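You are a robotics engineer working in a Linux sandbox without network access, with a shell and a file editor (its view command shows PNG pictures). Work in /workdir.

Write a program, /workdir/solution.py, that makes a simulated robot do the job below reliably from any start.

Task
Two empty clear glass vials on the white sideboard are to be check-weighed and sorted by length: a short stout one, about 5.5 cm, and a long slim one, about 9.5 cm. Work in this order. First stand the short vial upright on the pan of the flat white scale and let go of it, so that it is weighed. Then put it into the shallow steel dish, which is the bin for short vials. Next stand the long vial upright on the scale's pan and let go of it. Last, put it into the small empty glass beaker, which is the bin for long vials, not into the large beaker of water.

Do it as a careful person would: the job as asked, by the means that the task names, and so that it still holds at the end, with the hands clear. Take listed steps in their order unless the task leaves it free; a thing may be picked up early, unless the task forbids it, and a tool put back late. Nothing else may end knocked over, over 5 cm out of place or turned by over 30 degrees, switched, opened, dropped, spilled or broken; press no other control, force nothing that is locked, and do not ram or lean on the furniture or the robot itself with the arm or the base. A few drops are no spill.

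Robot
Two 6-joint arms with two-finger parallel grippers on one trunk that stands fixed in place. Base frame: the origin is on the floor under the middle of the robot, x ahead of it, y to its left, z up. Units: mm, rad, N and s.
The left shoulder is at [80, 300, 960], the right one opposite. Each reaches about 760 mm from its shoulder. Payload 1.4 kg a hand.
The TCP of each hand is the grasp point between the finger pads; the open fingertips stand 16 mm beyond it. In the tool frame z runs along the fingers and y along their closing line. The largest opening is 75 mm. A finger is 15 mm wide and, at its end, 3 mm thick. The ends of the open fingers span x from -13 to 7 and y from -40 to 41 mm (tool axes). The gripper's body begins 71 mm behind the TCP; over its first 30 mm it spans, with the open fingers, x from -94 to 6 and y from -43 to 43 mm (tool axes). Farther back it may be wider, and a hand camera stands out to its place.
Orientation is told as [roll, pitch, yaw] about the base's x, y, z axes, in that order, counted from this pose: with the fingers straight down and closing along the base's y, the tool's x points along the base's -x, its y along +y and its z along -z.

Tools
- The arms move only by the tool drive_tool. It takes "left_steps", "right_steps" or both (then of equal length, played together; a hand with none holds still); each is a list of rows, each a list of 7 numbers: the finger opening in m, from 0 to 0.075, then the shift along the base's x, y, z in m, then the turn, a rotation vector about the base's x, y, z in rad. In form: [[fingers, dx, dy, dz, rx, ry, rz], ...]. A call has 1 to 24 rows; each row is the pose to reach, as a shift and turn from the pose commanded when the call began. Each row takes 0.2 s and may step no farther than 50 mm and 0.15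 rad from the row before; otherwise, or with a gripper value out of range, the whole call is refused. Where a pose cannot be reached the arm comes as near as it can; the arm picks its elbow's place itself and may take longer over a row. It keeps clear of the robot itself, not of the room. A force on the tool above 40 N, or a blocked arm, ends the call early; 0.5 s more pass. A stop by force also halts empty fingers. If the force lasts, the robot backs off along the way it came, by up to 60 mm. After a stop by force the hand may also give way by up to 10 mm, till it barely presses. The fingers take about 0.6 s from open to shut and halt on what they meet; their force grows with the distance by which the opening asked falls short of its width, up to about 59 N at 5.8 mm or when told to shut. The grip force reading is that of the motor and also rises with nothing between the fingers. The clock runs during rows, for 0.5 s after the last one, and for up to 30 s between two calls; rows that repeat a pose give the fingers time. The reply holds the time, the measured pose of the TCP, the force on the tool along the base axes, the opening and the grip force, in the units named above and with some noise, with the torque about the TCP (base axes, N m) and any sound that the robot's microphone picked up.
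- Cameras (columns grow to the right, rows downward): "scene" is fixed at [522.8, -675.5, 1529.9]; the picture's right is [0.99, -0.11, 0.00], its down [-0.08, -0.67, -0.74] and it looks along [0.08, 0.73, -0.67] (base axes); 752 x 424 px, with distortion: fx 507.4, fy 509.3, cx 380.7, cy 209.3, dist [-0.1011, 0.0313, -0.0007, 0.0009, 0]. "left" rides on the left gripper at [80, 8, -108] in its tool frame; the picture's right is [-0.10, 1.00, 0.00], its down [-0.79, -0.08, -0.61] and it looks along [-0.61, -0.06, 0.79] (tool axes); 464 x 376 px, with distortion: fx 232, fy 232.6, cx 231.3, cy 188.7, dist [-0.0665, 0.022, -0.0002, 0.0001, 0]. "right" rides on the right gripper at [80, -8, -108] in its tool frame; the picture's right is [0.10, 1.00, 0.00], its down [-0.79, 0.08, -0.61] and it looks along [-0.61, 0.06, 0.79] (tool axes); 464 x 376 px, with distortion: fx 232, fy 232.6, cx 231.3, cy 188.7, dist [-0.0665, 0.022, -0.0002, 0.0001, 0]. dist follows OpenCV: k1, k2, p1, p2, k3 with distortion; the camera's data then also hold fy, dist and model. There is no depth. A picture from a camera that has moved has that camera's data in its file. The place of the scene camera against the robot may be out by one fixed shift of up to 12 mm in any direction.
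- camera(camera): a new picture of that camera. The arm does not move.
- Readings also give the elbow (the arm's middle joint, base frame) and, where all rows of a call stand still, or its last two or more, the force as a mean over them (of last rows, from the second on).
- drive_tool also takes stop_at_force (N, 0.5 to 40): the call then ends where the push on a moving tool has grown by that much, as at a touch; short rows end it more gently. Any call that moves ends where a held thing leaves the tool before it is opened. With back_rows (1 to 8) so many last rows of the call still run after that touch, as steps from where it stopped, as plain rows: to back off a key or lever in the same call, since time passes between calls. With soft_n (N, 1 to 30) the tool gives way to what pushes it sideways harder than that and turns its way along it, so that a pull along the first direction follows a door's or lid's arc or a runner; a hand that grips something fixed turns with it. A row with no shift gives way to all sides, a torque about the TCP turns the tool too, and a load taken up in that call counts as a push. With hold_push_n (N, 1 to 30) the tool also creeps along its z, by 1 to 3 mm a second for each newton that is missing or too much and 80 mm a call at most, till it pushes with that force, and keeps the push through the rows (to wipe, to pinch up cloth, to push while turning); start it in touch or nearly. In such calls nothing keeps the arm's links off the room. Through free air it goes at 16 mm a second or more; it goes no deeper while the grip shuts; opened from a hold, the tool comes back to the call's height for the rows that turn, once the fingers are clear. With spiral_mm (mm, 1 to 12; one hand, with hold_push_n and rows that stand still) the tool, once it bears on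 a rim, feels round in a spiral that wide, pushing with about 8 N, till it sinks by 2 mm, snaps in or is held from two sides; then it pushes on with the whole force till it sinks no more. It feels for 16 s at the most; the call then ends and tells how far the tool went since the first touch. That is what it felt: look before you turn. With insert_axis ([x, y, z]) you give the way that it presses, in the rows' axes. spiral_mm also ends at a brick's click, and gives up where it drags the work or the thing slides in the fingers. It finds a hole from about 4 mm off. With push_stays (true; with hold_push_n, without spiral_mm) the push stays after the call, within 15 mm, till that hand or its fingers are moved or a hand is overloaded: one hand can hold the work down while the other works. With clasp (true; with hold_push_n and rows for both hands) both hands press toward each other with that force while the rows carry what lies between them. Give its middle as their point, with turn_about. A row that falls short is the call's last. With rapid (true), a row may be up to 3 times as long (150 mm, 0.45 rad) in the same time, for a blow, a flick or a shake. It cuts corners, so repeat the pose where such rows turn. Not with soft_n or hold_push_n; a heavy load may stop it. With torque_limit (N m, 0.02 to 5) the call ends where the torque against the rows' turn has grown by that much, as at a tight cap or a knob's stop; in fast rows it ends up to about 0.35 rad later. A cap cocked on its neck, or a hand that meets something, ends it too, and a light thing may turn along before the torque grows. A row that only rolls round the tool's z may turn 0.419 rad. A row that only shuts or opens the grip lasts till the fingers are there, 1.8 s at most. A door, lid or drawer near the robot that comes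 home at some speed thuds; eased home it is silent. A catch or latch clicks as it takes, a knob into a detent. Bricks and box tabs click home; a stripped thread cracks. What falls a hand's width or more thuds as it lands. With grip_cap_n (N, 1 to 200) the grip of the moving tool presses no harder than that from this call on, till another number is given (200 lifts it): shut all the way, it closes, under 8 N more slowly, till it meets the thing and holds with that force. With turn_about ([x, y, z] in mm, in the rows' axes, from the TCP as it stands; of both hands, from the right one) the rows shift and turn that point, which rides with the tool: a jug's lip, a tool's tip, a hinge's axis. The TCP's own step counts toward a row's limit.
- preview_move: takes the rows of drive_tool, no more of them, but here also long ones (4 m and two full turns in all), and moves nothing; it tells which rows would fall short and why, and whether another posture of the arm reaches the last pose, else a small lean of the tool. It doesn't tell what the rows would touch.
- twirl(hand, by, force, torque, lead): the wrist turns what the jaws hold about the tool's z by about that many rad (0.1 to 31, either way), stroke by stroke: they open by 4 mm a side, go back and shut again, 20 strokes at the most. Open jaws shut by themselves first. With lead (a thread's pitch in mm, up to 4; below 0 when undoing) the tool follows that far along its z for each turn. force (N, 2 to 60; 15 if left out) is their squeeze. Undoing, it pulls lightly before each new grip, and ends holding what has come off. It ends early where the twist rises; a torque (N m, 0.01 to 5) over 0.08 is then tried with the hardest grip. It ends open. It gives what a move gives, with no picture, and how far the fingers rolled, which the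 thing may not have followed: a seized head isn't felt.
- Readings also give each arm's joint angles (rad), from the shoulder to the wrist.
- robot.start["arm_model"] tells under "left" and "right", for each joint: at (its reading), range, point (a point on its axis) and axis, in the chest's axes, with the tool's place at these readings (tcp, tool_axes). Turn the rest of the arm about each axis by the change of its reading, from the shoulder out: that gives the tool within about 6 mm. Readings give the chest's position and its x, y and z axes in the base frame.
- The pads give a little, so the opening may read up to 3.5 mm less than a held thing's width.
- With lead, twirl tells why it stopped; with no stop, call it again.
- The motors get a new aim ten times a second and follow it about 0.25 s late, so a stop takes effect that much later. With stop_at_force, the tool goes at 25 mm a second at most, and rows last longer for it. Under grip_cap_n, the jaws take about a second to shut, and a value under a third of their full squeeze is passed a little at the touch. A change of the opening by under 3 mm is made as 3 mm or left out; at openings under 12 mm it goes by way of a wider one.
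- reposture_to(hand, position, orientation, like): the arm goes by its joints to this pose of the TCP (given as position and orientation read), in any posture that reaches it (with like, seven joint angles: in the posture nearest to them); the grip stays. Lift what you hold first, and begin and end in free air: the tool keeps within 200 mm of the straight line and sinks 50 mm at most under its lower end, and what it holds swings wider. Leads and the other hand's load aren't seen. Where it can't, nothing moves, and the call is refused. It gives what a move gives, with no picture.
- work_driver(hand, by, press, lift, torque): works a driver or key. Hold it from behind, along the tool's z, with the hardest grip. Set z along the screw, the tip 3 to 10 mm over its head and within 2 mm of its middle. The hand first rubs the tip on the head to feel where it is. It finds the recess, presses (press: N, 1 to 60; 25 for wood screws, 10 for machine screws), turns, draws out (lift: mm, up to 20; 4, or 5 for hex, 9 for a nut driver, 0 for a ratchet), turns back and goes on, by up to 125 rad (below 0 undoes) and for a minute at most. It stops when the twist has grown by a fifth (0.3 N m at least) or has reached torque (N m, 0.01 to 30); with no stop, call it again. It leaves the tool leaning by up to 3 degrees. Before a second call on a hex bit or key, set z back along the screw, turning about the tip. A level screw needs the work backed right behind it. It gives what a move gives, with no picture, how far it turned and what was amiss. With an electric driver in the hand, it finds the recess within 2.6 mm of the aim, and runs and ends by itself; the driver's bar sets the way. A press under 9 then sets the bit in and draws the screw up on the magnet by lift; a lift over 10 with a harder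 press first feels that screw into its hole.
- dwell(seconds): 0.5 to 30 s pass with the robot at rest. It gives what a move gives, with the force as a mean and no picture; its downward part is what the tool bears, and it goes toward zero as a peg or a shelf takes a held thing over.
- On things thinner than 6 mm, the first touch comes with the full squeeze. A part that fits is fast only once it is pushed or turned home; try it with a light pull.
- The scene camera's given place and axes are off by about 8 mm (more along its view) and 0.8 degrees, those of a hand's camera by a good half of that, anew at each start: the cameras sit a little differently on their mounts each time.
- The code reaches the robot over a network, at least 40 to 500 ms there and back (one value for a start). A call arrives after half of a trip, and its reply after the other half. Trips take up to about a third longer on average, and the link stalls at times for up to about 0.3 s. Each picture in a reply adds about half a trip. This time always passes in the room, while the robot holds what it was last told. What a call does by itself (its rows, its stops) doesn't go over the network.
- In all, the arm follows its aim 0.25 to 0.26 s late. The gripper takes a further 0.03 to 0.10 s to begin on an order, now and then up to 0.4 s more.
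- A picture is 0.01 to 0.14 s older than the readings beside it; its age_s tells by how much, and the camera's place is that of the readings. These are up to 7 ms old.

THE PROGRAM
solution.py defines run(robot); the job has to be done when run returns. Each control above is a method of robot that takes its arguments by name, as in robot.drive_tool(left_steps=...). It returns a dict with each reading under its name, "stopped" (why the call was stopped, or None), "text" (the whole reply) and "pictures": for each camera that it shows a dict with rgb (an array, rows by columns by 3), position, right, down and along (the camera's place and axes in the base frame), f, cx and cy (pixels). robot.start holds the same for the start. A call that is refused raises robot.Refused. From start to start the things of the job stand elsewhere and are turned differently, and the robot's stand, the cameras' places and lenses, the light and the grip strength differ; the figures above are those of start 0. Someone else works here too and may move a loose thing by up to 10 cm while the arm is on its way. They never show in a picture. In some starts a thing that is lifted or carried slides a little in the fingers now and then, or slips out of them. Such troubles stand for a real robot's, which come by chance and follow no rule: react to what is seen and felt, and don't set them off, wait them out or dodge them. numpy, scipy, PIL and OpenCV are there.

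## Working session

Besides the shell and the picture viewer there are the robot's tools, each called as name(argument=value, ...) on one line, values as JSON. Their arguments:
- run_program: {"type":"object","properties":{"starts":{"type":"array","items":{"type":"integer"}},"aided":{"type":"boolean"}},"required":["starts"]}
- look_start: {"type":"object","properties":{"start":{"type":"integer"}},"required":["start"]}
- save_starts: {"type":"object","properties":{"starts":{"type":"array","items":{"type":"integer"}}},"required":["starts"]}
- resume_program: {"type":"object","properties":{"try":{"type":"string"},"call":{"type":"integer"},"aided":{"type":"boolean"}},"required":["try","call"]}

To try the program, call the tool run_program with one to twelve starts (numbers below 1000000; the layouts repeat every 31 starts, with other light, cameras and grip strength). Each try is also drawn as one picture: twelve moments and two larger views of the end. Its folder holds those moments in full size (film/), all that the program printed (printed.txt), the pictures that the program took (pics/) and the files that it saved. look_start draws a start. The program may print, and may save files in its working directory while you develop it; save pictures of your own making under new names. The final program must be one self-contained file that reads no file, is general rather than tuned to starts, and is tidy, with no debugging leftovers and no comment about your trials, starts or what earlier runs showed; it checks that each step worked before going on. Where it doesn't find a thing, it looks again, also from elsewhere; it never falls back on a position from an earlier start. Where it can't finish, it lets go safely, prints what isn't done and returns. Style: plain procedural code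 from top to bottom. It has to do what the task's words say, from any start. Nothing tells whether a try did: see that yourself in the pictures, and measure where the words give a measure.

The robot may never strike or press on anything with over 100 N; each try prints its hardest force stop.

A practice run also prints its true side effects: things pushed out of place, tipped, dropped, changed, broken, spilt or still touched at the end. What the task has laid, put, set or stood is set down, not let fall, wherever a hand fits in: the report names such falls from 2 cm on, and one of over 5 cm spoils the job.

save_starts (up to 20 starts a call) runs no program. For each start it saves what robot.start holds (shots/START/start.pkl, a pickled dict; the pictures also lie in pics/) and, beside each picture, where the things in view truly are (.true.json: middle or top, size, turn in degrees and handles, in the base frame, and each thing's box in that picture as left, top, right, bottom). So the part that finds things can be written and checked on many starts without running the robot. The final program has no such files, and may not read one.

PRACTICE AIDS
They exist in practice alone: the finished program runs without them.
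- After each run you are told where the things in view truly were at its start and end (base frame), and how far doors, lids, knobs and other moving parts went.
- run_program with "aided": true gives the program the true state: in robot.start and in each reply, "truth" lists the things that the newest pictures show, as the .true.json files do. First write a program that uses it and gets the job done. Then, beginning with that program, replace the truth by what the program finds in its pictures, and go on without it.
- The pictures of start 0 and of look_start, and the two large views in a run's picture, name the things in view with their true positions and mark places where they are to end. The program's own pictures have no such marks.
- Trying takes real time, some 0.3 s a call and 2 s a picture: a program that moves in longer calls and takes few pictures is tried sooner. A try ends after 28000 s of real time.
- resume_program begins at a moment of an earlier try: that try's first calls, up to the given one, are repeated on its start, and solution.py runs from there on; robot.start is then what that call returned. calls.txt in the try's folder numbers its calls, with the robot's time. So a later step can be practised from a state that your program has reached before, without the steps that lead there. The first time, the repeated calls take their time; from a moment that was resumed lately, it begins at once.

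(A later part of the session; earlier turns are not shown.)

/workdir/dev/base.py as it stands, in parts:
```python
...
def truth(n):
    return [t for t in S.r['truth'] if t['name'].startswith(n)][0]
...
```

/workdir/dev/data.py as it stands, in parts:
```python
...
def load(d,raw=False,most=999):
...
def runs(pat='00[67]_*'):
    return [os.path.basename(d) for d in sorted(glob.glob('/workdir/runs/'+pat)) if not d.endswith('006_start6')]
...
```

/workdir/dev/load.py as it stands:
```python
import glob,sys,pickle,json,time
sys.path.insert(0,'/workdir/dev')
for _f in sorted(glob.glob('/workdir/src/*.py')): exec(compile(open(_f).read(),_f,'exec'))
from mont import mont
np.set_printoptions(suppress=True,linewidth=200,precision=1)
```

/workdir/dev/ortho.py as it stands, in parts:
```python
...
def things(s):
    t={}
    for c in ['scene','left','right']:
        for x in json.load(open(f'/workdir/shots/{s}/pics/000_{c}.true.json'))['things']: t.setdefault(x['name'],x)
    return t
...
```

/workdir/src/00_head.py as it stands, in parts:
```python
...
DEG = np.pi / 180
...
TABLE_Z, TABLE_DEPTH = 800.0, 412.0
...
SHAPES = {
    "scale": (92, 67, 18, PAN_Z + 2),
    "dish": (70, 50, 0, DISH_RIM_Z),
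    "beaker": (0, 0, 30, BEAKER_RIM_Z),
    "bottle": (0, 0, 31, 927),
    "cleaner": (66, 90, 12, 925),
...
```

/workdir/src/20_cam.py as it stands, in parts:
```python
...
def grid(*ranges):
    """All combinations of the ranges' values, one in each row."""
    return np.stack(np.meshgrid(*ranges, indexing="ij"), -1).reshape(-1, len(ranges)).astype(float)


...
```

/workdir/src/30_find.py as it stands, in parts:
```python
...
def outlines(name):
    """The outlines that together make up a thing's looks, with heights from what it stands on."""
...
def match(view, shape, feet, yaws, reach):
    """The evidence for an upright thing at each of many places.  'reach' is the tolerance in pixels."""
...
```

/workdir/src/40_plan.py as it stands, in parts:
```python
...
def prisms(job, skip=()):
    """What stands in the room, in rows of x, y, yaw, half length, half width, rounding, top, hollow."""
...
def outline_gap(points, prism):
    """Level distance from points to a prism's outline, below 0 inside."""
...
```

```bash
cd /workdir; cat >> src/30_find.py <<'E'


def search(views, name, xs, ys, floor, yaws=(0.0,), taken=()):
    """Where on a grid the views agree best on a thing: its x, y and yaw, and how clear it is there.

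    'taken' holds the prisms of things that stand in its way.
    """
    feet = grid(xs, ys, [floor])
    barred = np.zeros(len(feet), bool)
    for prism in taken:
        barred |= outline_gap(feet, prism) < min(SHAPES[name][:2]) + SHAPES[name][2] - 10
    best = (None, -np.inf)
    for yaw in yaws:
        clear, seen = np.zeros((2, len(xs), len(ys)), np.float32)
        for view in views:
            reach = max(1.2, 160 * (xs[1] - xs[0]) / np.linalg.norm(feet.mean(0) - view.eye))
            scores = np.mean([match(view, shape, feet, yaw, reach) for shape in outlines(name)], 0)
            scores = scores.reshape(2, len(xs), len(ys))
            clear += (scores[0] + cv2.dilate(scores[0], np.ones((3, 3)))) / 2 if len(views) > 1 else scores[0]
            seen += scores[1]
        total = np.where(barred, -np.inf, (clear / (0.7 * seen + 0.3 * len(views))).ravel())
        if total.max() > best[1]:
            best = (np.r_[feet[total.argmax(), :2], yaw], total.max())
    return best
E
cat > /tmp/c2.py <<'E'
exec(open('/workdir/dev/data.py').read())
for d in runs():
    D=load(d,False,4); job=pickle.load(open('/tmp/cal_%s.pkl'%d,'rb')); job.floors={}; V=D.views; line=d[9:].ljust(2); t0=time.time()
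    s=np.array(V[0].truth['scale']['centre'][:2])
    T={n:(np.array(t['centre'][:2]),t['yaw']) for n,t in V[3].truth.items()}; T['cleaner']=(s+[20,470],0); T['bottle 1']=T['bottle 2']=(s+[50,-370],0)
    for n,step,yaws in(('cleaner',10,[0]),('bottle 1',6,[0]),('bottle 2',6,[0]),('dish',8,np.arange(0,180,10)*DEG),('beaker',5,[0]),('long vial',4,[0]),('short vial',4,[0])):
        k=n.rstrip(' 12'); xs=job.front+np.arange(0,400,step); ys=np.arange(-620,620,step); tk=prisms(job)[2:]
        p,c=search(V,k,xs,ys,TABLE_Z,yaws,tk); job.things[n]=p
        p2,c2=search(V,k,xs,ys,TABLE_Z,yaws[::2],prisms(job)[2:])
        line+=' |%s %s%s %.0f/%.0f'%(n[:2],(p[:2]-T[n][0]).round().astype(int),' %.0f°'%((p[2]/DEG-T[n][1]+90)%180-90) if n=='dish' else '',100*c,100*c2)
    print(line,'%.0fs'%(time.time()-t0))
E
python3 /tmp/c2.py | tr -s ' '
```

```text
0 |cl [-1 0] 18/7 |bo [ 5 -52] 54/51 |bo [ 5 50] 51/16 |di [ 1 -1] 3° 60/21 |be [-1 0] 36/15 |lo [3 1] 39/21 |sh [0 1] 45/26 5s
1 |cl [0 0] 13/3 |bo [ 6 52] 50/41 |bo [ 0 -44] 41/15 |di [-8 2] -5° 41/23 |be [2 2] 35/15 |lo [ 6 -1] 57/23 |sh [3 1] 36/30 4s
10 |cl [-2 0] 16/8 |bo [ -2 -48] 46/35 |bo [ 4 48] 35/13 |di [-12 0] -5° 40/22 |be [0 0] 33/13 |lo [-1 2] 42/19 |sh [1 1] 49/36 4s
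11 |cl [-1 0] 16/9 |bo [ -1 -50] 57/51 |bo [ 5 46] 51/20 |di [ 0 -5] -4° 51/22 |be [ 4 -3] 39/13 |lo [ 3 -1] 34/23 |sh [ 1 -3] 44/37 4s
18 |cl [-1 0] 18/2 |bo [ 5 -52] 49/27 |bo [ 5 56] 27/12 |di [-2 -6] 3° 46/20 |be [ 0 -1] 32/14 |lo [0 2] 52/26 |sh [ 0 -2] 36/28 4s
19 |cl [-2 0] 15/8 |bo [ -2 -48] 57/41 |bo [ 4 48] 41/14 |di [-7 2] 2° 50/21 |be [ 3 -3] 32/18 |lo [0 2] 45/20 |sh [0 0] 57/32 4s
26 |cl [-1 0] 16/2 |bo [ -1 -48] 57/42 |bo [ 5 48] 42/19 |di [-3 2] 1° 65/19 |be [ 3 -2] 29/14 |lo [1 1] 40/22 |sh [ 260 -468] 37/35 4s
30 |cl [0 0] 21/9 |bo [ 6 50] 54/54 |bo [ 0 -46] 54/15 |di [-2 -4] -3° 62/23 |be [ 3 -3] 35/18 |lo [3 1] 35/22 |sh [3 1] 54/25 4s
4 |cl [0 0] 20/9 |bo [ 6 -48] 54/40 |bo [ 6 48] 40/15 |di [-8 1] 4° 42/22 |be [ 5 -2] 29/15 |lo [ 5 -1] 39/22 |sh [2 1] 37/29 4s
6 |cl [-1 0] 14/3 |bo [ 5 46] 47/44 |bo [ 5 -56] 44/16 |di [0 2] -3° 44/20 |be [ 3 -3] 33/13 |lo [ 1 -2] 58/25 |sh [ 2 -1] 47/32 4s
7 |cl [0 0] 19/10 |bo [ 6 -52] 58/55 |bo [ 6 50] 55/14 |di [ 2 -10] -1° 41/24 |be [1 0] 37/17 |lo [4 3] 39/22 |sh [2 0] 51/24 4s
8 |cl [-1 0] 17/9 |bo [ 5 -54] 55/40 |bo [ 5 48] 40/17 |di [0 2] -3° 53/25 |be [2 1] 36/16 |lo [1 0] 40/23 |sh [ 117 -480] 32/26 4s
9 |cl [0 0] 18/6 |bo [ 0 -48] 52/36 |bo [ 6 48] 36/12 |di [4 3] -3° 51/22 |be [4 0] 38/15 |lo [181 97] 23/21 |sh [ 1 -2] 45/33 4s
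```

```bash
cd /workdir && ls -la . src dev runs | head -120 && wc -l src/*.py
```

```text
.:
total 72
drwxr-xr-x  8 agent agent  4096 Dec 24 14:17 .
drwxr-xr-x 22 root  root   4096 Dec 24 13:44 ..
drwxr-xr-x  3 agent agent  4096 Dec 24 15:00 dev
drwxr-xr-x  2 agent agent  4096 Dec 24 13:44 pics
drwxr-xr-x 23 agent agent  4096 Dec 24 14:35 runs
drwxr-xr-x 42 agent agent  4096 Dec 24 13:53 shots
-rw-r--r--  1 agent agent 36223 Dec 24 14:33 solution.py
drwxr-xr-x  2 agent agent  4096 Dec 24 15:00 src
drwxr-xr-x  3 agent agent  4096 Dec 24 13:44 start0

dev:
total 96
drwxr-xr-x 3 agent agent 4096 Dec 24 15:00 .
drwxr-xr-x 8 agent agent 4096 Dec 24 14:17 ..
-rw-r--r-- 1 agent agent 6233 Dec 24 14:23 aid.py
-rw-r--r-- 1 agent agent 2634 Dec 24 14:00 base.py
-rw-r--r-- 1 agent agent  328 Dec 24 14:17 build.py
-rw-r--r-- 1 agent agent 2665 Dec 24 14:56 bundle.py
-rw-r--r-- 1 agent agent  667 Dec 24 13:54 crops.py
-rw-r--r-- 1 agent agent 2817 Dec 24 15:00 data.py
-rw-r--r-- 1 agent agent 1469 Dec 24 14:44 grips.py
-rw-r--r-- 1 agent agent 3522 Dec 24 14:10 gt.py
-rw-r--r-- 1 agent agent 1549 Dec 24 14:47 lag.py
-rw-r--r-- 1 agent agent 2910 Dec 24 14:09 lm.py
-rw-r--r-- 1 agent agent  241 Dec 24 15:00 load.py
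-rw-r--r-- 1 agent agent  854 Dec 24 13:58 mont.py
-rw-r--r-- 1 agent agent  463 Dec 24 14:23 notes.py
drwxr-xr-x 2 agent agent 4096 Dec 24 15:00 old
-rw-r--r-- 1 agent agent 1105 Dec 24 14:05 ortho.py
-rw-r--r-- 1 agent agent 1400 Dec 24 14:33 rec.py
-rw-r--r-- 1 agent agent 2824 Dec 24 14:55 s1.py
-rw-r--r-- 1 agent agent  635 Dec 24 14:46 show.py
-rw-r--r-- 1 agent agent  958 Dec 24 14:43 slides.py
-rw-r--r-- 1 agent agent 1306 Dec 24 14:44 trace.py
-rw-r--r-- 1 agent agent 2000 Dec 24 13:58 truecam.py

runs:
total 92
drwxr-xr-x 23 agent agent 4096 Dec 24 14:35 .
drwxr-xr-x  8 agent agent 4096 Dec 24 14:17 ..
drwxr-xr-x  4 agent agent 4096 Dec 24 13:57 003_start1
drwxr-xr-x  4 agent agent 4096 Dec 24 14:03 004_start1
drwxr-xr-x  4 agent agent 4096 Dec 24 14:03 004_start2
drwxr-xr-x  4 agent agent 4096 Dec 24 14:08 005_start2
drwxr-xr-x  4 agent agent 4096 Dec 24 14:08 005_start3
drwxr-xr-x  4 agent agent 4096 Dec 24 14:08 005_start5
drwxr-xr-x  4 agent agent 4096 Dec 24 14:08 005_start6
drwxr-xr-x  4 agent agent 4096 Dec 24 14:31 006_start0
drwxr-xr-x  4 agent agent 4096 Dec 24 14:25 006_start6
drwxr-xr-x  4 agent agent 4096 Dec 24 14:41 007_start1
drwxr-xr-x  4 agent agent 4096 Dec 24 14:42 007_start10
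drwxr-xr-x  4 agent agent 4096 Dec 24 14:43 007_start11
drwxr-xr-x  4 agent agent 4096 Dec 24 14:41 007_start18
drwxr-xr-x  4 agent agent 4096 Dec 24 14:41 007_start19
drwxr-xr-x  4 agent agent 4096 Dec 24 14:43 007_start26
drwxr-xr-x  4 agent agent 4096 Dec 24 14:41 007_start30
drwxr-xr-x  4 agent agent 4096 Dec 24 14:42 007_start4
drwxr-xr-x  4 agent agent 4096 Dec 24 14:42 007_start6
drwxr-xr-x  4 agent agent 4096 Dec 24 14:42 007_start7
drwxr-xr-x  4 agent agent 4096 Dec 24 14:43 007_start8
drwxr-xr-x  4 agent agent 4096 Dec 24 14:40 007_start9

src:
total 52
drwxr-xr-x 2 agent agent  4096 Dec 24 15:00 .
drwxr-xr-x 8 agent agent  4096 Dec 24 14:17 ..
-rw-r--r-- 1 agent agent  2099 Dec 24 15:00 00_head.py
-rw-r--r-- 1 agent agent  7517 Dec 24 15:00 10_arm.py
-rw-r--r-- 1 agent agent  3009 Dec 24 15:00 20_cam.py
-rw-r--r-- 1 agent agent  5932 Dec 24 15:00 30_find.py
-rw-r--r-- 1 agent agent  5842 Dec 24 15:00 35_cal.py
-rw-r--r-- 1 agent agent 11427 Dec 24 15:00 40_plan.py
   54 src/00_head.py
  166 src/10_arm.py
   64 src/20_cam.py
  110 src/30_find.py
   96 src/35_cal.py
  226 src/40_plan.py
  716 total
```

```bash
cd /workdir && cat src/00_head.py src/10_arm.py src/20_cam.py
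```

```text
"""Check-weigh two glass vials and sort them by length.

The hand cameras survey the sideboard, which also calibrates each hand.  Every vial is then taken
from the side, stood on the scale, let go, taken again and set into its bin.  Lengths are in mm and
angles in rad; places are in the base frame unless a comment says otherwise.
"""
import re
from types import SimpleNamespace

import cv2
import numpy as np
from scipy import ndimage
from scipy.optimize import least_squares
from scipy.spatial.transform import Rotation

DEG = np.pi / 180
UP = np.array([0.0, 0.0, 1.0])
HANDS = ("left", "right")
OTHER = {"left": "right", "right": "left"}
SIDE = {"left": 1, "right": -1}

# The furniture and the things on it.
TABLE_Z, TABLE_DEPTH = 800.0, 412.0
PAN_Z, PAN_AHEAD = 818.0, 18.0
DISH_FLOOR_Z, DISH_RIM_Z = 804.0, 822.0
BEAKER_FLOOR_Z, BEAKER_RIM_Z, BEAKER_RADIUS = 803.0, 872.0, 25.5
VIALS = {
    "short vial": SimpleNamespace(width=21.0, shoulder=45.0, length=55.0, grips=(27.0, 32.0, 37.0)),
    "long vial": SimpleNamespace(width=18.0, shoulder=85.5, length=94.0, grips=(57.0, 67.0, 73.0)),
}
# Upright prisms that the hands keep clear of: half length, half width, rounding, top.
SHAPES = {
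    "scale": (92, 67, 18, PAN_Z + 2),
    "dish": (70, 50, 0, DISH_RIM_Z),
    "beaker": (0, 0, 30, BEAKER_RIM_Z),
    "bottle": (0, 0, 31, 927),
    "cleaner": (66, 90, 12, 925),
    "short vial": (0, 0, 15, TABLE_Z + 55),
    "long vial": (0, 0, 13, TABLE_Z + 94),
}

# The arm.
SHOULDER_Z, UPPER_ARM, FOREARM, ELBOW_BEND, WRIST_LINK = 960.0, 264.0, 252.2, 0.2402, 73.9
WRIST_IN_TOOL = np.array([-43.5, 0.0, -166.5])
JOINT_LOW = np.array([-2.5, -1.53, 0.03, -1.53, -1.53, -2.05])
JOINT_HIGH = np.array([2.5, 2.05, 3.05, 1.53, 1.53, 2.05])
JOINT_SAG = np.array([0.0, 0.75, 1.0, 0.0, 0.0, 0.0]) * DEG  # how far the joints usually lie from their readings
JOINT_SCATTER = np.array([0.6, 0.4, 0.5, 3.5, 3.5, 3.5]) * DEG
FINGERS_DOWN = np.diag([-1.0, 1.0, -1.0])
CAMERA_LEVEL = 52.4 * DEG  # the pitch at which a hand camera looks level
WIDE_OPEN = 75.0
GRIP_FORCE = 25
STAND_OFF = 55.0
IMPOSSIBLE = 100.0
# ---------------------------------------------------------------- kinematics and motion

def heading(angle):
    """Level unit vector(s) at an angle from the base's x."""
    return np.stack([np.cos(angle), np.sin(angle), np.zeros(np.shape(angle))], -1)


def spin(rotvec):
    return Rotation.from_rotvec(rotvec).as_matrix()


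def turn_between(start, end):
    return Rotation.from_matrix(end @ start.T).as_rotvec()


def tool_axes(pitch, yaw):
    """Axes of a tool that points along yaw, raised by pitch from straight down, closing level."""
    pitch, yaw = np.broadcast_arrays(pitch, yaw)
    sin, cos, ahead = np.sin(pitch)[..., None], np.cos(pitch)[..., None], heading(yaw)
    return np.stack([-cos * ahead - sin * UP, heading(yaw + np.pi / 2), sin * ahead - cos * UP], -1)


def arm_foot(hand):
    return np.array([60.0, 300.0 * SIDE[hand], 0.0])


def bearing(origin, point):
    offset = np.asarray(point)[..., :2] - origin[:2]
    return np.arctan2(offset[..., 1], offset[..., 0])


def joint_angles(hand, position, axes, offsets=0.0):
    """Joint readings for tool pose(s), and the reach that is left there (below 0: out of reach)."""
    wrist = position + axes @ WRIST_IN_TOOL - arm_foot(hand)
    swing = np.arctan2(wrist[..., 1], wrist[..., 0])
    along, across = (np.einsum("...i,...ij->...j", heading(a), axes) for a in (swing, swing + np.pi / 2))
    slope = np.arctan2(along[..., 2], axes[..., 2, 2]) % (2 * np.pi)
    out = np.hypot(wrist[..., 0], wrist[..., 1]) - 20 - WRIST_LINK * np.sin(slope)
    rise = wrist[..., 2] - SHOULDER_Z - WRIST_LINK * np.cos(slope)
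    span = np.hypot(out, rise)
    bend = np.arccos(np.clip((span ** 2 - UPPER_ARM ** 2 - FOREARM ** 2) / (2 * UPPER_ARM * FOREARM), -1, 1))
    shoulder = np.arctan2(out, rise) - np.arctan2(FOREARM * np.sin(bend), UPPER_ARM + FOREARM * np.cos(bend))
    elbow = bend + ELBOW_BEND
    joints = np.stack([swing, shoulder, elbow, slope - shoulder - elbow,
                       np.arcsin(across[..., 2]), np.arctan2(across[..., 0], across[..., 1])], -1) - offsets
    to_stops = np.minimum(joints - JOINT_LOW, JOINT_HIGH - joints).min(-1)
    return joints, np.minimum(UPPER_ARM + FOREARM - span, 200 * to_stops)


def tool_pose(hand, joints):
    swing, shoulder, elbow, wrist, sideways, roll = joints
    slopes = np.array([shoulder, shoulder + elbow - ELBOW_BEND, shoulder + elbow + wrist])
    links = np.array([UPPER_ARM, FOREARM, WRIST_LINK])
    centre = (arm_foot(hand) + (20 + links @ np.sin(slopes)) * heading(swing)
              + (SHOULDER_Z + links @ np.cos(slopes)) * UP)
    axes = tool_axes(np.pi - slopes[2], swing) @ spin([-sideways, 0, 0]) @ spin([0, 0, roll])
    return centre - axes @ WRIST_IN_TOOL, axes


def read_pose(job, hand):
    """The tool's pose as the motors tell it."""
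    axes = Rotation.from_euler("xyz", job.reading[hand + "_orientation"]).as_matrix() @ FINGERS_DOWN
    return np.array(job.reading[hand + "_position"], float), axes


def read_joints(job, hand):
    return joint_angles(hand, *read_pose(job, hand))[0]


def corrected_pose(arm, joints, offsets):
    """Where the tool is when its joints lie off their readings.  At the arm's first pose its place reads true."""
    position, axes = tool_pose(arm.hand, joints + offsets)
    return position + anchor_shift(arm, offsets), axes


def anchor_shift(arm, offsets):
    return tool_pose(arm.hand, arm.first_joints)[0] - tool_pose(arm.hand, arm.first_joints + offsets)[0]


def true_pose(job, hand):
    return corrected_pose(job.arms[hand], read_joints(job, hand), job.arms[hand].offsets)


def solve(job, hand, position, axes):
    """The joint readings at true pose(s) of the tool, and the reach that is left there."""
    arm = job.arms[hand]
    return joint_angles(hand, position - anchor_shift(arm, arm.offsets), axes, arm.offsets)


def between(poses, step):
    """The poses along straight lines through the given ones, at most a step apart."""
    positions, turned = [], []
    for (start, start_axes), (end, end_axes) in zip(poses, poses[1:]):
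        turn = turn_between(start_axes, end_axes)
        count = int(max(np.linalg.norm(end - start) / step, np.linalg.norm(turn) / min(0.1, step / 200))) + 1
        for share in np.arange(1, count + 1) / count:
            positions.append(start + share * (end - start))
            turned.append(spin(share * turn) @ start_axes)
    return np.array(positions), np.array(turned)


def play(job, hand, aims, **options):
    """Send poses to the arm as rows.  Tells whether all of them were played."""
    arm = job.arms[hand]
    for first in range(0, len(aims), 24):
        batch = aims[first:first + 24]
        rows = [[arm.opening / 1000, *((position - arm.aim[0]) / 1000).tolist(),
                 *turn_between(arm.aim[1], axes).tolist()] for position, axes in batch]
        job.reading = job.robot.drive_tool(**{hand + "_steps": rows}, **options)
        short = re.search(r"out of reach.*?\(row (\d+).*?short by ([\d.]+) mm", job.reading["text"])
        if short and not job.reading["stopped"] and float(short[2]) < 3:
            arm.aim = batch[int(short[1]) - 1]
            return False
        if job.reading["stopped"] or "out of reach" in job.reading["text"]:
            arm.aim = read_pose(job, hand)
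            return False
        arm.aim = batch[-1]
    return True


def friction_lag(joints, way):
    """How far friction keeps the joints behind their aim, for their ways of turning from -1 to 1."""
    band = np.array([0.12, 0.45 + 0.6 * np.sin(max(joints[1], 0)), 0.45, 0.35, 0.3, 0.3])
    return (band * way - [0, 0.1, 0.12, 0.05, 0, 0]) * DEG


def move(job, hand, poses, step=30.0):
    """Take the tool through true poses, leading each joint by what its friction holds it back."""
    arm = job.arms[hand]
    joints = read_joints(job, hand)
    surplus = joint_angles(hand, *arm.aim)[0] - joints - friction_lag(joints, arm.way)
    aims, last = [], arm.aim
    for wanted in solve(job, hand, *between([true_pose(job, hand)] + poses, step))[0]:
        way = np.clip(arm.way + (wanted - joints) / (0.3 * DEG), -1, 1)
        surplus *= np.exp(-np.linalg.norm(wanted - joints) / (12 * DEG) - 1.5 * abs(way - arm.way).max())
        joints, arm.way = wanted, way
        aim = tool_pose(hand, joints + friction_lag(joints, way) + surplus)
        if np.linalg.norm(aim[0] - last[0]) > 48 or np.linalg.norm(turn_between(last[1], aim[1])) > 0.14:
            aims += zip(*between([last, aim], 30))
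        else:
            aims.append(aim)
        last = aim
    return play(job, hand, aims + [last])


def nudge(job, hand, shift):
    """Shift the arm's aim a little.  Unlike a led move, this never overshoots."""
    position, axes = job.arms[hand].aim
    return play(job, hand, [(position + np.clip(shift, -12, 12), axes)] * 2)


def settle(job, hand, position, tolerance=2.5):
    """Nudge the tool onto a place that it has come near from above.  Gives the shift that remains."""
    for _ in range(3):
        error = position - true_pose(job, hand)[0]
        if np.hypot(*error[:2]) < tolerance and -tolerance < error[2] < 2 * tolerance:
            break
        nudge(job, hand, error)
    return position - true_pose(job, hand)[0]


def set_fingers(job, hand, opening, rows=2, **options):
    """Change the opening with the arm at rest.  Gives the width that the fingers reach."""
    job.arms[hand].opening = float(opening)
    play(job, hand, [job.arms[hand].aim] * rows, **options)
    return job.reading[hand + "_grip_width"]
# ---------------------------------------------------------------- pictures

def blur(image, sigma):
    return cv2.GaussianBlur(image, (0, 0), sigma)


def make_view(job, hand, picture):
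    """A hand camera's picture as maps that depend little on the light, with the pose it was taken in."""
    logs = np.log(blur(picture["rgb"].astype(np.float32), 0.6) + 8)
    light = logs.mean(2)
    dark = light < np.percentile(light, 65) - 0.62
    _, parts = cv2.connectedComponents(cv2.morphologyEx(dark.astype(np.uint8), cv2.MORPH_OPEN, np.ones((3, 3))))
    own = np.unique(parts[-25:, 190:275])
    gripper = cv2.morphologyEx(np.isin(parts, own[own > 0]).astype(np.uint8), cv2.MORPH_CLOSE, np.ones((5, 5)))
    left, _, right = np.linalg.svd(np.array([picture["right"], picture["down"], picture["along"]], float).T)
    position, axes = read_pose(job, hand)
    view = SimpleNamespace(
        arm=job.arms[hand], picture=picture, joints=read_joints(job, hand),
        light=light, warmth=logs[..., 0] - logs[..., 2], redness=blur(logs[..., 0] - logs[..., 1], 0.8),
        free=1 - cv2.dilate(gripper, np.ones((5, 5))).astype(np.float32),
        lens_position=(np.array(picture["position"]) - position) @ axes, lens_axes=axes.T @ left @ right)
    return placed(view, view.arm.offsets)


def look(job, hand):
    return make_view(job, hand, job.robot.camera(camera=hand)["pictures"][hand])


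def placed(view, offsets):
    """The view with its camera where it truly is, given the offsets of the arm's joints."""
    position, axes = corrected_pose(view.arm, view.joints, offsets)
    eye = position + axes @ (view.lens_position + view.arm.mount)
    return SimpleNamespace(**{**vars(view), "eye": eye, "axes": axes @ view.lens_axes})


def to_pixels(view, rays):
    """Pixels of directions in the camera's axes; far outside the picture for what it cannot see."""
    picture = view.picture
    depth = np.maximum(rays[..., 2], 1e-3)
    x, y = np.clip(rays[..., 0] / depth, -2, 2), np.clip(rays[..., 1] / depth, -2, 2)
    square = np.minimum(x * x + y * y, 2)
    bend = 1 + square * (picture["dist"][0] + square * picture["dist"][1])
    return np.stack([picture["f"] * bend * x + picture["cx"], picture["fy"] * bend * y + picture["cy"]], -1)


def project(view, points):
    return to_pixels(view, (points - view.eye.astype(points.dtype)) @ view.axes.astype(points.dtype))


def sample(image, pixels):
    """An image's values at pixels of any array shape; zero outside of it."""
    flat = np.asarray(pixels, np.float32).reshape(-1, 2)
    padded = np.resize(flat, (len(flat) // 1000 + 1, 1000, 2))
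    return cv2.remap(image, padded, None, cv2.INTER_LINEAR).ravel()[:len(flat)].reshape(pixels.shape[:-1])


def grid(*ranges):
    """All combinations of the ranges' values, one in each row."""
    return np.stack(np.meshgrid(*ranges, indexing="ij"), -1).reshape(-1, len(ranges)).astype(float)


def spread(half, step):
    count = int(round(half / step))
    return step * np.arange(-count, count + 1)
```

```bash
cd /workdir && cat src/30_find.py src/35_cal.py
```

```text
# ---------------------------------------------------------------- finding things by their outlines

def outline(rows, image, soft, calm, facing=False, standing=False):
    """An outline whose inside is lower in a view's image by 'soft' or more, and whose outside is calm.

    A row holds a point, its outward normal and its weight.  With 'facing', x points away from the camera.
    With 'standing', the outline follows the foot where that is turned toward the camera.
    """
    rows = np.array(rows, np.float32)
    return SimpleNamespace(points=rows[:, :3], normals=rows[:, 3:6], weights=rows[:, 6] / rows[:, 6].sum(),
                           image=image, soft=soft, calm=calm, facing=facing, standing=standing)


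def rectangle_rows(half_length, half_width, height, count, x=0.0):
    shares = np.linspace(-0.8, 0.8, count)
    return ([[x + side * half_length, share * half_width, height, side, 0, 0, 1] for side in (-1, 1) for share in shares]
            + [[x + share * half_length, side * half_width, height, 0, side, 0, 1] for side in (-1, 1) for share in shares])


def side_rows(radius, heights, weight=1.0):
    return [[0, side * radius, height, 0, side, 0, weight] for side in (-1, 1) for height in heights]


def end_rows(radius, height, shares, upper, weight=1.0):
    """Points on the upper or the lower arc of a column's silhouette."""
    way = 1 if upper else -1
    return [[way * radius * np.sqrt(1 - share ** 2), side * share * radius, height, 0.6 * way, 0, 0.8 * way, weight]
            for side in (-1, 1) for share in shares]


def vial_outline(name, widening=1.2):
    """A vial's silhouette, which is wider when a corner faces the camera."""
    vial = VIALS[name]
    radius = widening * vial.width / 2
    rows = (side_rows(radius, np.linspace(8, vial.shoulder - 2, 8), 1.25)
            + end_rows(radius, vial.shoulder + 1, (0.7, 0.88), True, 1.5) + end_rows(radius, 1, (0.45,), False, 0.5)
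            + side_rows(5, vial.length - np.array([0, 3])) + end_rows(5, vial.length + 1, (0.4,), True, 1.5))
    return outline(rows, "light", 0.06, calm=0.5, facing=True)


def column_outline(radius, bottom, top, image, soft, calm):
    rows = (side_rows(radius, np.linspace(bottom + 3, top - 3, 7))
            + end_rows(radius, top, (0.2, 0.6), True) + end_rows(radius, bottom, (0.2, 0.6), False))
    return outline(rows, image, soft, calm, facing=True)


def outlines(name):
    """The outlines that together make up a thing's looks, with heights from what it stands on."""
    if name in VIALS:
        return [vial_outline(name)]
    if name == "beaker":
        return [column_outline(BEAKER_RADIUS, 0, BEAKER_RIM_Z - TABLE_Z, "redness", 0.04, 0.5)]
    if name == "bottle":
        return [column_outline(20, 109, 127, "light", 0.8, 0.3)]
    if name == "cleaner":
        return [outline(rectangle_rows(62, 88, 120, 5), "redness", 0.4, 0.3)]
    if name == "dish":
        return [outline(rectangle_rows(70, 50, DISH_RIM_Z - TABLE_Z, 6), "light", 0.15, 0.6, standing=True)]
    turns = heading(np.arange(8) * np.pi / 4)
    button = np.c_[[-86, -55, 19.7] + 9.5 * turns, turns, np.ones(8)]
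    return [outline(rectangle_rows(12, 30, 18.3, 3, -85), "redness", 0.06, 0.3), outline(button, "light", 0.6, 0.3)]


def evidence(view, shape, points, normals, reach):
    """For outlines laid out in the room: how clearly each shows, and what share of it is in sight."""
    pixels = project(view, points)
    outward = project(view, points + normals) - pixels
    outward *= reach / np.maximum(np.linalg.norm(outward, axis=-1, keepdims=True), 1e-6)
    probes = [pixels + steps * outward for steps in (-0.7, 1.0, 2.6)]
    inside, outside, beyond = (sample(getattr(view, shape.image), probe) for probe in probes)
    seen = (sample(view.free, probes[0]) > 0.99) & (sample(view.free, probes[2]) > 0.99)
    clear = np.tanh((outside - inside) / shape.soft) - shape.calm * np.tanh(abs(beyond - outside) / shape.soft)
    return (clear * seen) @ shape.weights, seen @ shape.weights


def match(view, shape, feet, yaws, reach):
    """The evidence for an upright thing at each of many places.  'reach' is the tolerance in pixels."""
    yaws = bearing(view.eye, feet) if shape.facing else np.broadcast_to(yaws, len(feet))
    frames = np.float32(np.stack([heading(yaws), heading(yaws + np.pi / 2), np.tile(UP, (len(feet), 1))], 1))
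    local = shape.points.copy()
    if shape.facing:
        local[:, 0] *= np.sign(view.eye[2] - feet[0, 2] - local[:, 2])
    points, normals = np.float32(feet[:, None]) + local @ frames, shape.normals @ frames
    if shape.standing:
        points[..., 2] = np.where(((points - view.eye) * normals).sum(-1) < 0, feet[0, 2], points[..., 2])
    return evidence(view, shape, points, normals, reach)


def search(views, name, xs, ys, floor, yaws=(0.0,), taken=()):
    """Where on a grid the views agree best on a thing: its x, y and yaw, and how clear it is there.

    'taken' holds the prisms of things that stand in its way.
    """
    feet = grid(xs, ys, [floor])
    barred = np.zeros(len(feet), bool)
    for prism in taken:
        barred |= outline_gap(feet, prism) < min(SHAPES[name][:2]) + SHAPES[name][2] - 10
    best = (None, -np.inf)
    for yaw in yaws:
        clear, seen = np.zeros((2, len(xs), len(ys)), np.float32)
        for view in views:
            reach = max(1.2, 160 * (xs[1] - xs[0]) / np.linalg.norm(feet.mean(0) - view.eye))
            scores = np.mean([match(view, shape, feet, yaw, reach) for shape in outlines(name)], 0)
            scores = scores.reshape(2, len(xs), len(ys))
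            clear += (scores[0] + cv2.dilate(scores[0], np.ones((3, 3)))) / 2 if len(views) > 1 else scores[0]
            seen += scores[1]
        total = np.where(barred, -np.inf, (clear / (0.7 * seen + 0.3 * len(views))).ravel())
        if total.max() > best[1]:
            best = (np.r_[feet[total.argmax(), :2], yaw], total.max())
    return best
# ---------------------------------------------------------------- calibration

def calibrate_mount(views):
    """How far the camera sits from its nominal place on the hand, from the tips of the wide open fingers."""
    light = np.max([view.light - np.percentile(view.light, 65) for view in views], 0)
    dark = cv2.morphologyEx((light < -0.55).astype(np.uint8), cv2.MORPH_OPEN, np.ones((2, 2)))
    _, parts = cv2.connectedComponents(dark)
    gripper = parts == np.bincount(parts[dark > 0]).argmax()
    view, tips = views[-1], []
    nominal = np.array([[4.6, -39.5, 12.9], [4.6, 40.9, 12.9]])
    for column, row in to_pixels(view, (nominal - view.lens_position) @ view.lens_axes).astype(int):
        rows, columns = np.nonzero(gripper[row - 24:row + 30, column - 30:column + 30])
        if not len(rows) or rows.min() == 0:
            return np.zeros(3)
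        tips.append([column - 30 + columns[rows <= rows.min() + 4].mean(), row - 24 + rows.min()])
    fit = least_squares(
        lambda mount: (to_pixels(view, (nominal - view.lens_position - mount) @ view.lens_axes) - tips).ravel(),
        np.zeros(3))
    return fit.x if abs(fit.fun).max() < 2.5 else np.zeros(3)


def rough_offsets(views):
    """The offsets of an arm's wrist joints and the x of the sideboard's front, from the top's two long edges."""
    wrists = grid(*[spread(9 * DEG, 1.2 * DEG)] * 3)
    fronts = np.arange(400.0, 620.0, 7.0)
    score = np.zeros((len(wrists), len(fronts))) - 0.004 * ((wrists / (6 * DEG)) ** 2).sum(1)[:, None]
    for view in views:
        base = placed(view, JOINT_SAG)
        probes = [placed(view, JOINT_SAG + DEG * joint) for joint in np.eye(6)[3:]]
        eyes = base.eye + wrists / DEG @ [probe.eye - base.eye for probe in probes]
        axes = spin(wrists / DEG @ [turn_between(base.axes, probe.axes) for probe in probes]) @ base.axes
        for image, depth, limit in ((3 * view.warmth, 0, 0.12), (view.light, TABLE_DEPTH, 0.2)):
            fall = np.clip(-7 * np.gradient(blur(image, 2.5), axis=0), -limit, limit) * (blur(view.free, 3) > 0.97)
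            points = grid(fronts + depth, base.eye[1] + spread(400, 32), [TABLE_Z])
            rays = np.float32(points - eyes[:, None]) @ np.float32(axes)
            score += sample(fall, to_pixels(view, rays)).reshape(len(wrists), len(fronts), -1).mean(2)
    best_wrist, best_front = np.unravel_index(score.argmax(), score.shape)
    return JOINT_SAG + np.r_[0, 0, 0, wrists[best_wrist]], fronts[best_front]


def find_edges(view, points, outward, tangents, channels, reach):
    """Seek steps up along 'outward' near model points: their pixels, normals and which ones were found."""
    pixels = project(view, points)
    along = project(view, points + tangents) - pixels
    normals = np.c_[-along[:, 1], along[:, 0]] / np.maximum(np.linalg.norm(along, axis=1), 1e-9)[:, None]
    normals *= np.sign(((project(view, points + outward) - pixels) * normals).sum(1))[:, None]
    offsets = spread(reach + 1, 0.25)
    probes = pixels[:, None] + normals[:, None] * offsets[:, None]
    values = np.where(channels[:, None], -3 * sample(view.warmth, probes), sample(view.light, probes))
    steps = (values[:, 8:] - values[:, :-8]) * (1 - 0.4 * (offsets[4:-4] / reach) ** 2)
    found = (sample(view.free, probes).min(1) > 0.99) & (steps.max(1) > 0.05)
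    return pixels + normals * offsets[4:-4][steps.argmax(1), None], normals, found


def landmark_edges(front, scale):
    """Points on the top's long edges and round the scale's display and button, for find_edges."""
    turn = np.arange(12) * np.pi / 6
    long, short = np.linspace(-26, 26, 8), np.linspace(-8, 8, 4)
    marks = np.vstack([grid([-97, -73], long, [0.3]), grid(short - 85, [-30, 30], [0.3]),
                       [-86, -55, 1.7] + 9.7 * heading(turn)])
    outward = heading(np.r_[[np.pi] * 8, [0] * 8, [-np.pi / 2, np.pi / 2] * 4, turn] + scale[2])
    edges = grid([front, front + TABLE_DEPTH], spread(480, 16), [TABLE_Z])
    at_front = edges[:, 0] == front
    points = np.vstack([edges, [scale[0], scale[1], PAN_Z] + marks @ spin(scale[2] * UP).T])
    outward = np.vstack([heading(np.where(at_front, 0, np.pi)), outward])
    return points, outward, np.cross(UP, outward), np.r_[at_front, np.zeros(len(marks), bool)]


def refine_offsets(job, views, scales):
    """Fit both arms' joint offsets, the sideboard's front and the scale's place to the edges in all views.

    For each view, 'scales' holds the place where the scale seems to stand in it.
    """
    def placed_by(values, view):
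        return placed(view, values[4:].reshape(2, 6)[HANDS.index(view.arm.hand)] * DEG)

    def model(values):
        return landmark_edges(values[0], values[1:4] * [1, 1, DEG])

    def misfit(values):
        points = model(values)[0]
        gaps = [((project(placed_by(values, view), points) - pixels) * normals).sum(1)[found]
                for view, (pixels, normals, found) in zip(views, edges)]
        gaps = np.concatenate(gaps) / softness
        return np.r_[0.5 * softness * np.sign(gaps) * np.sqrt(np.log1p(gaps ** 2)),
                     ((values[4:].reshape(2, 6) * DEG - JOINT_SAG) / JOINT_SCATTER).ravel()]

    values = np.r_[job.front, job.things["scale"] / [1, 1, DEG],
                   np.concatenate([job.arms[hand].offsets / DEG for hand in HANDS])]
    edges = [find_edges(view, *landmark_edges(job.front, scale), 5) for view, scale in zip(views, scales)]
    for softness, reach in ((6.0, 4), (1.6, 3), (1.2, 3), (1.2, 3)):
        values = least_squares(misfit, values, max_nfev=15).x
        edges = [find_edges(placed_by(values, view), *model(values), reach) for view in views]
    for hand, offsets in zip(HANDS, values[4:].reshape(2, 6)):
        job.arms[hand].offsets = offsets * DEG
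    job.front, job.things["scale"] = values[0], values[1:4] * [1, 1, DEG]
```

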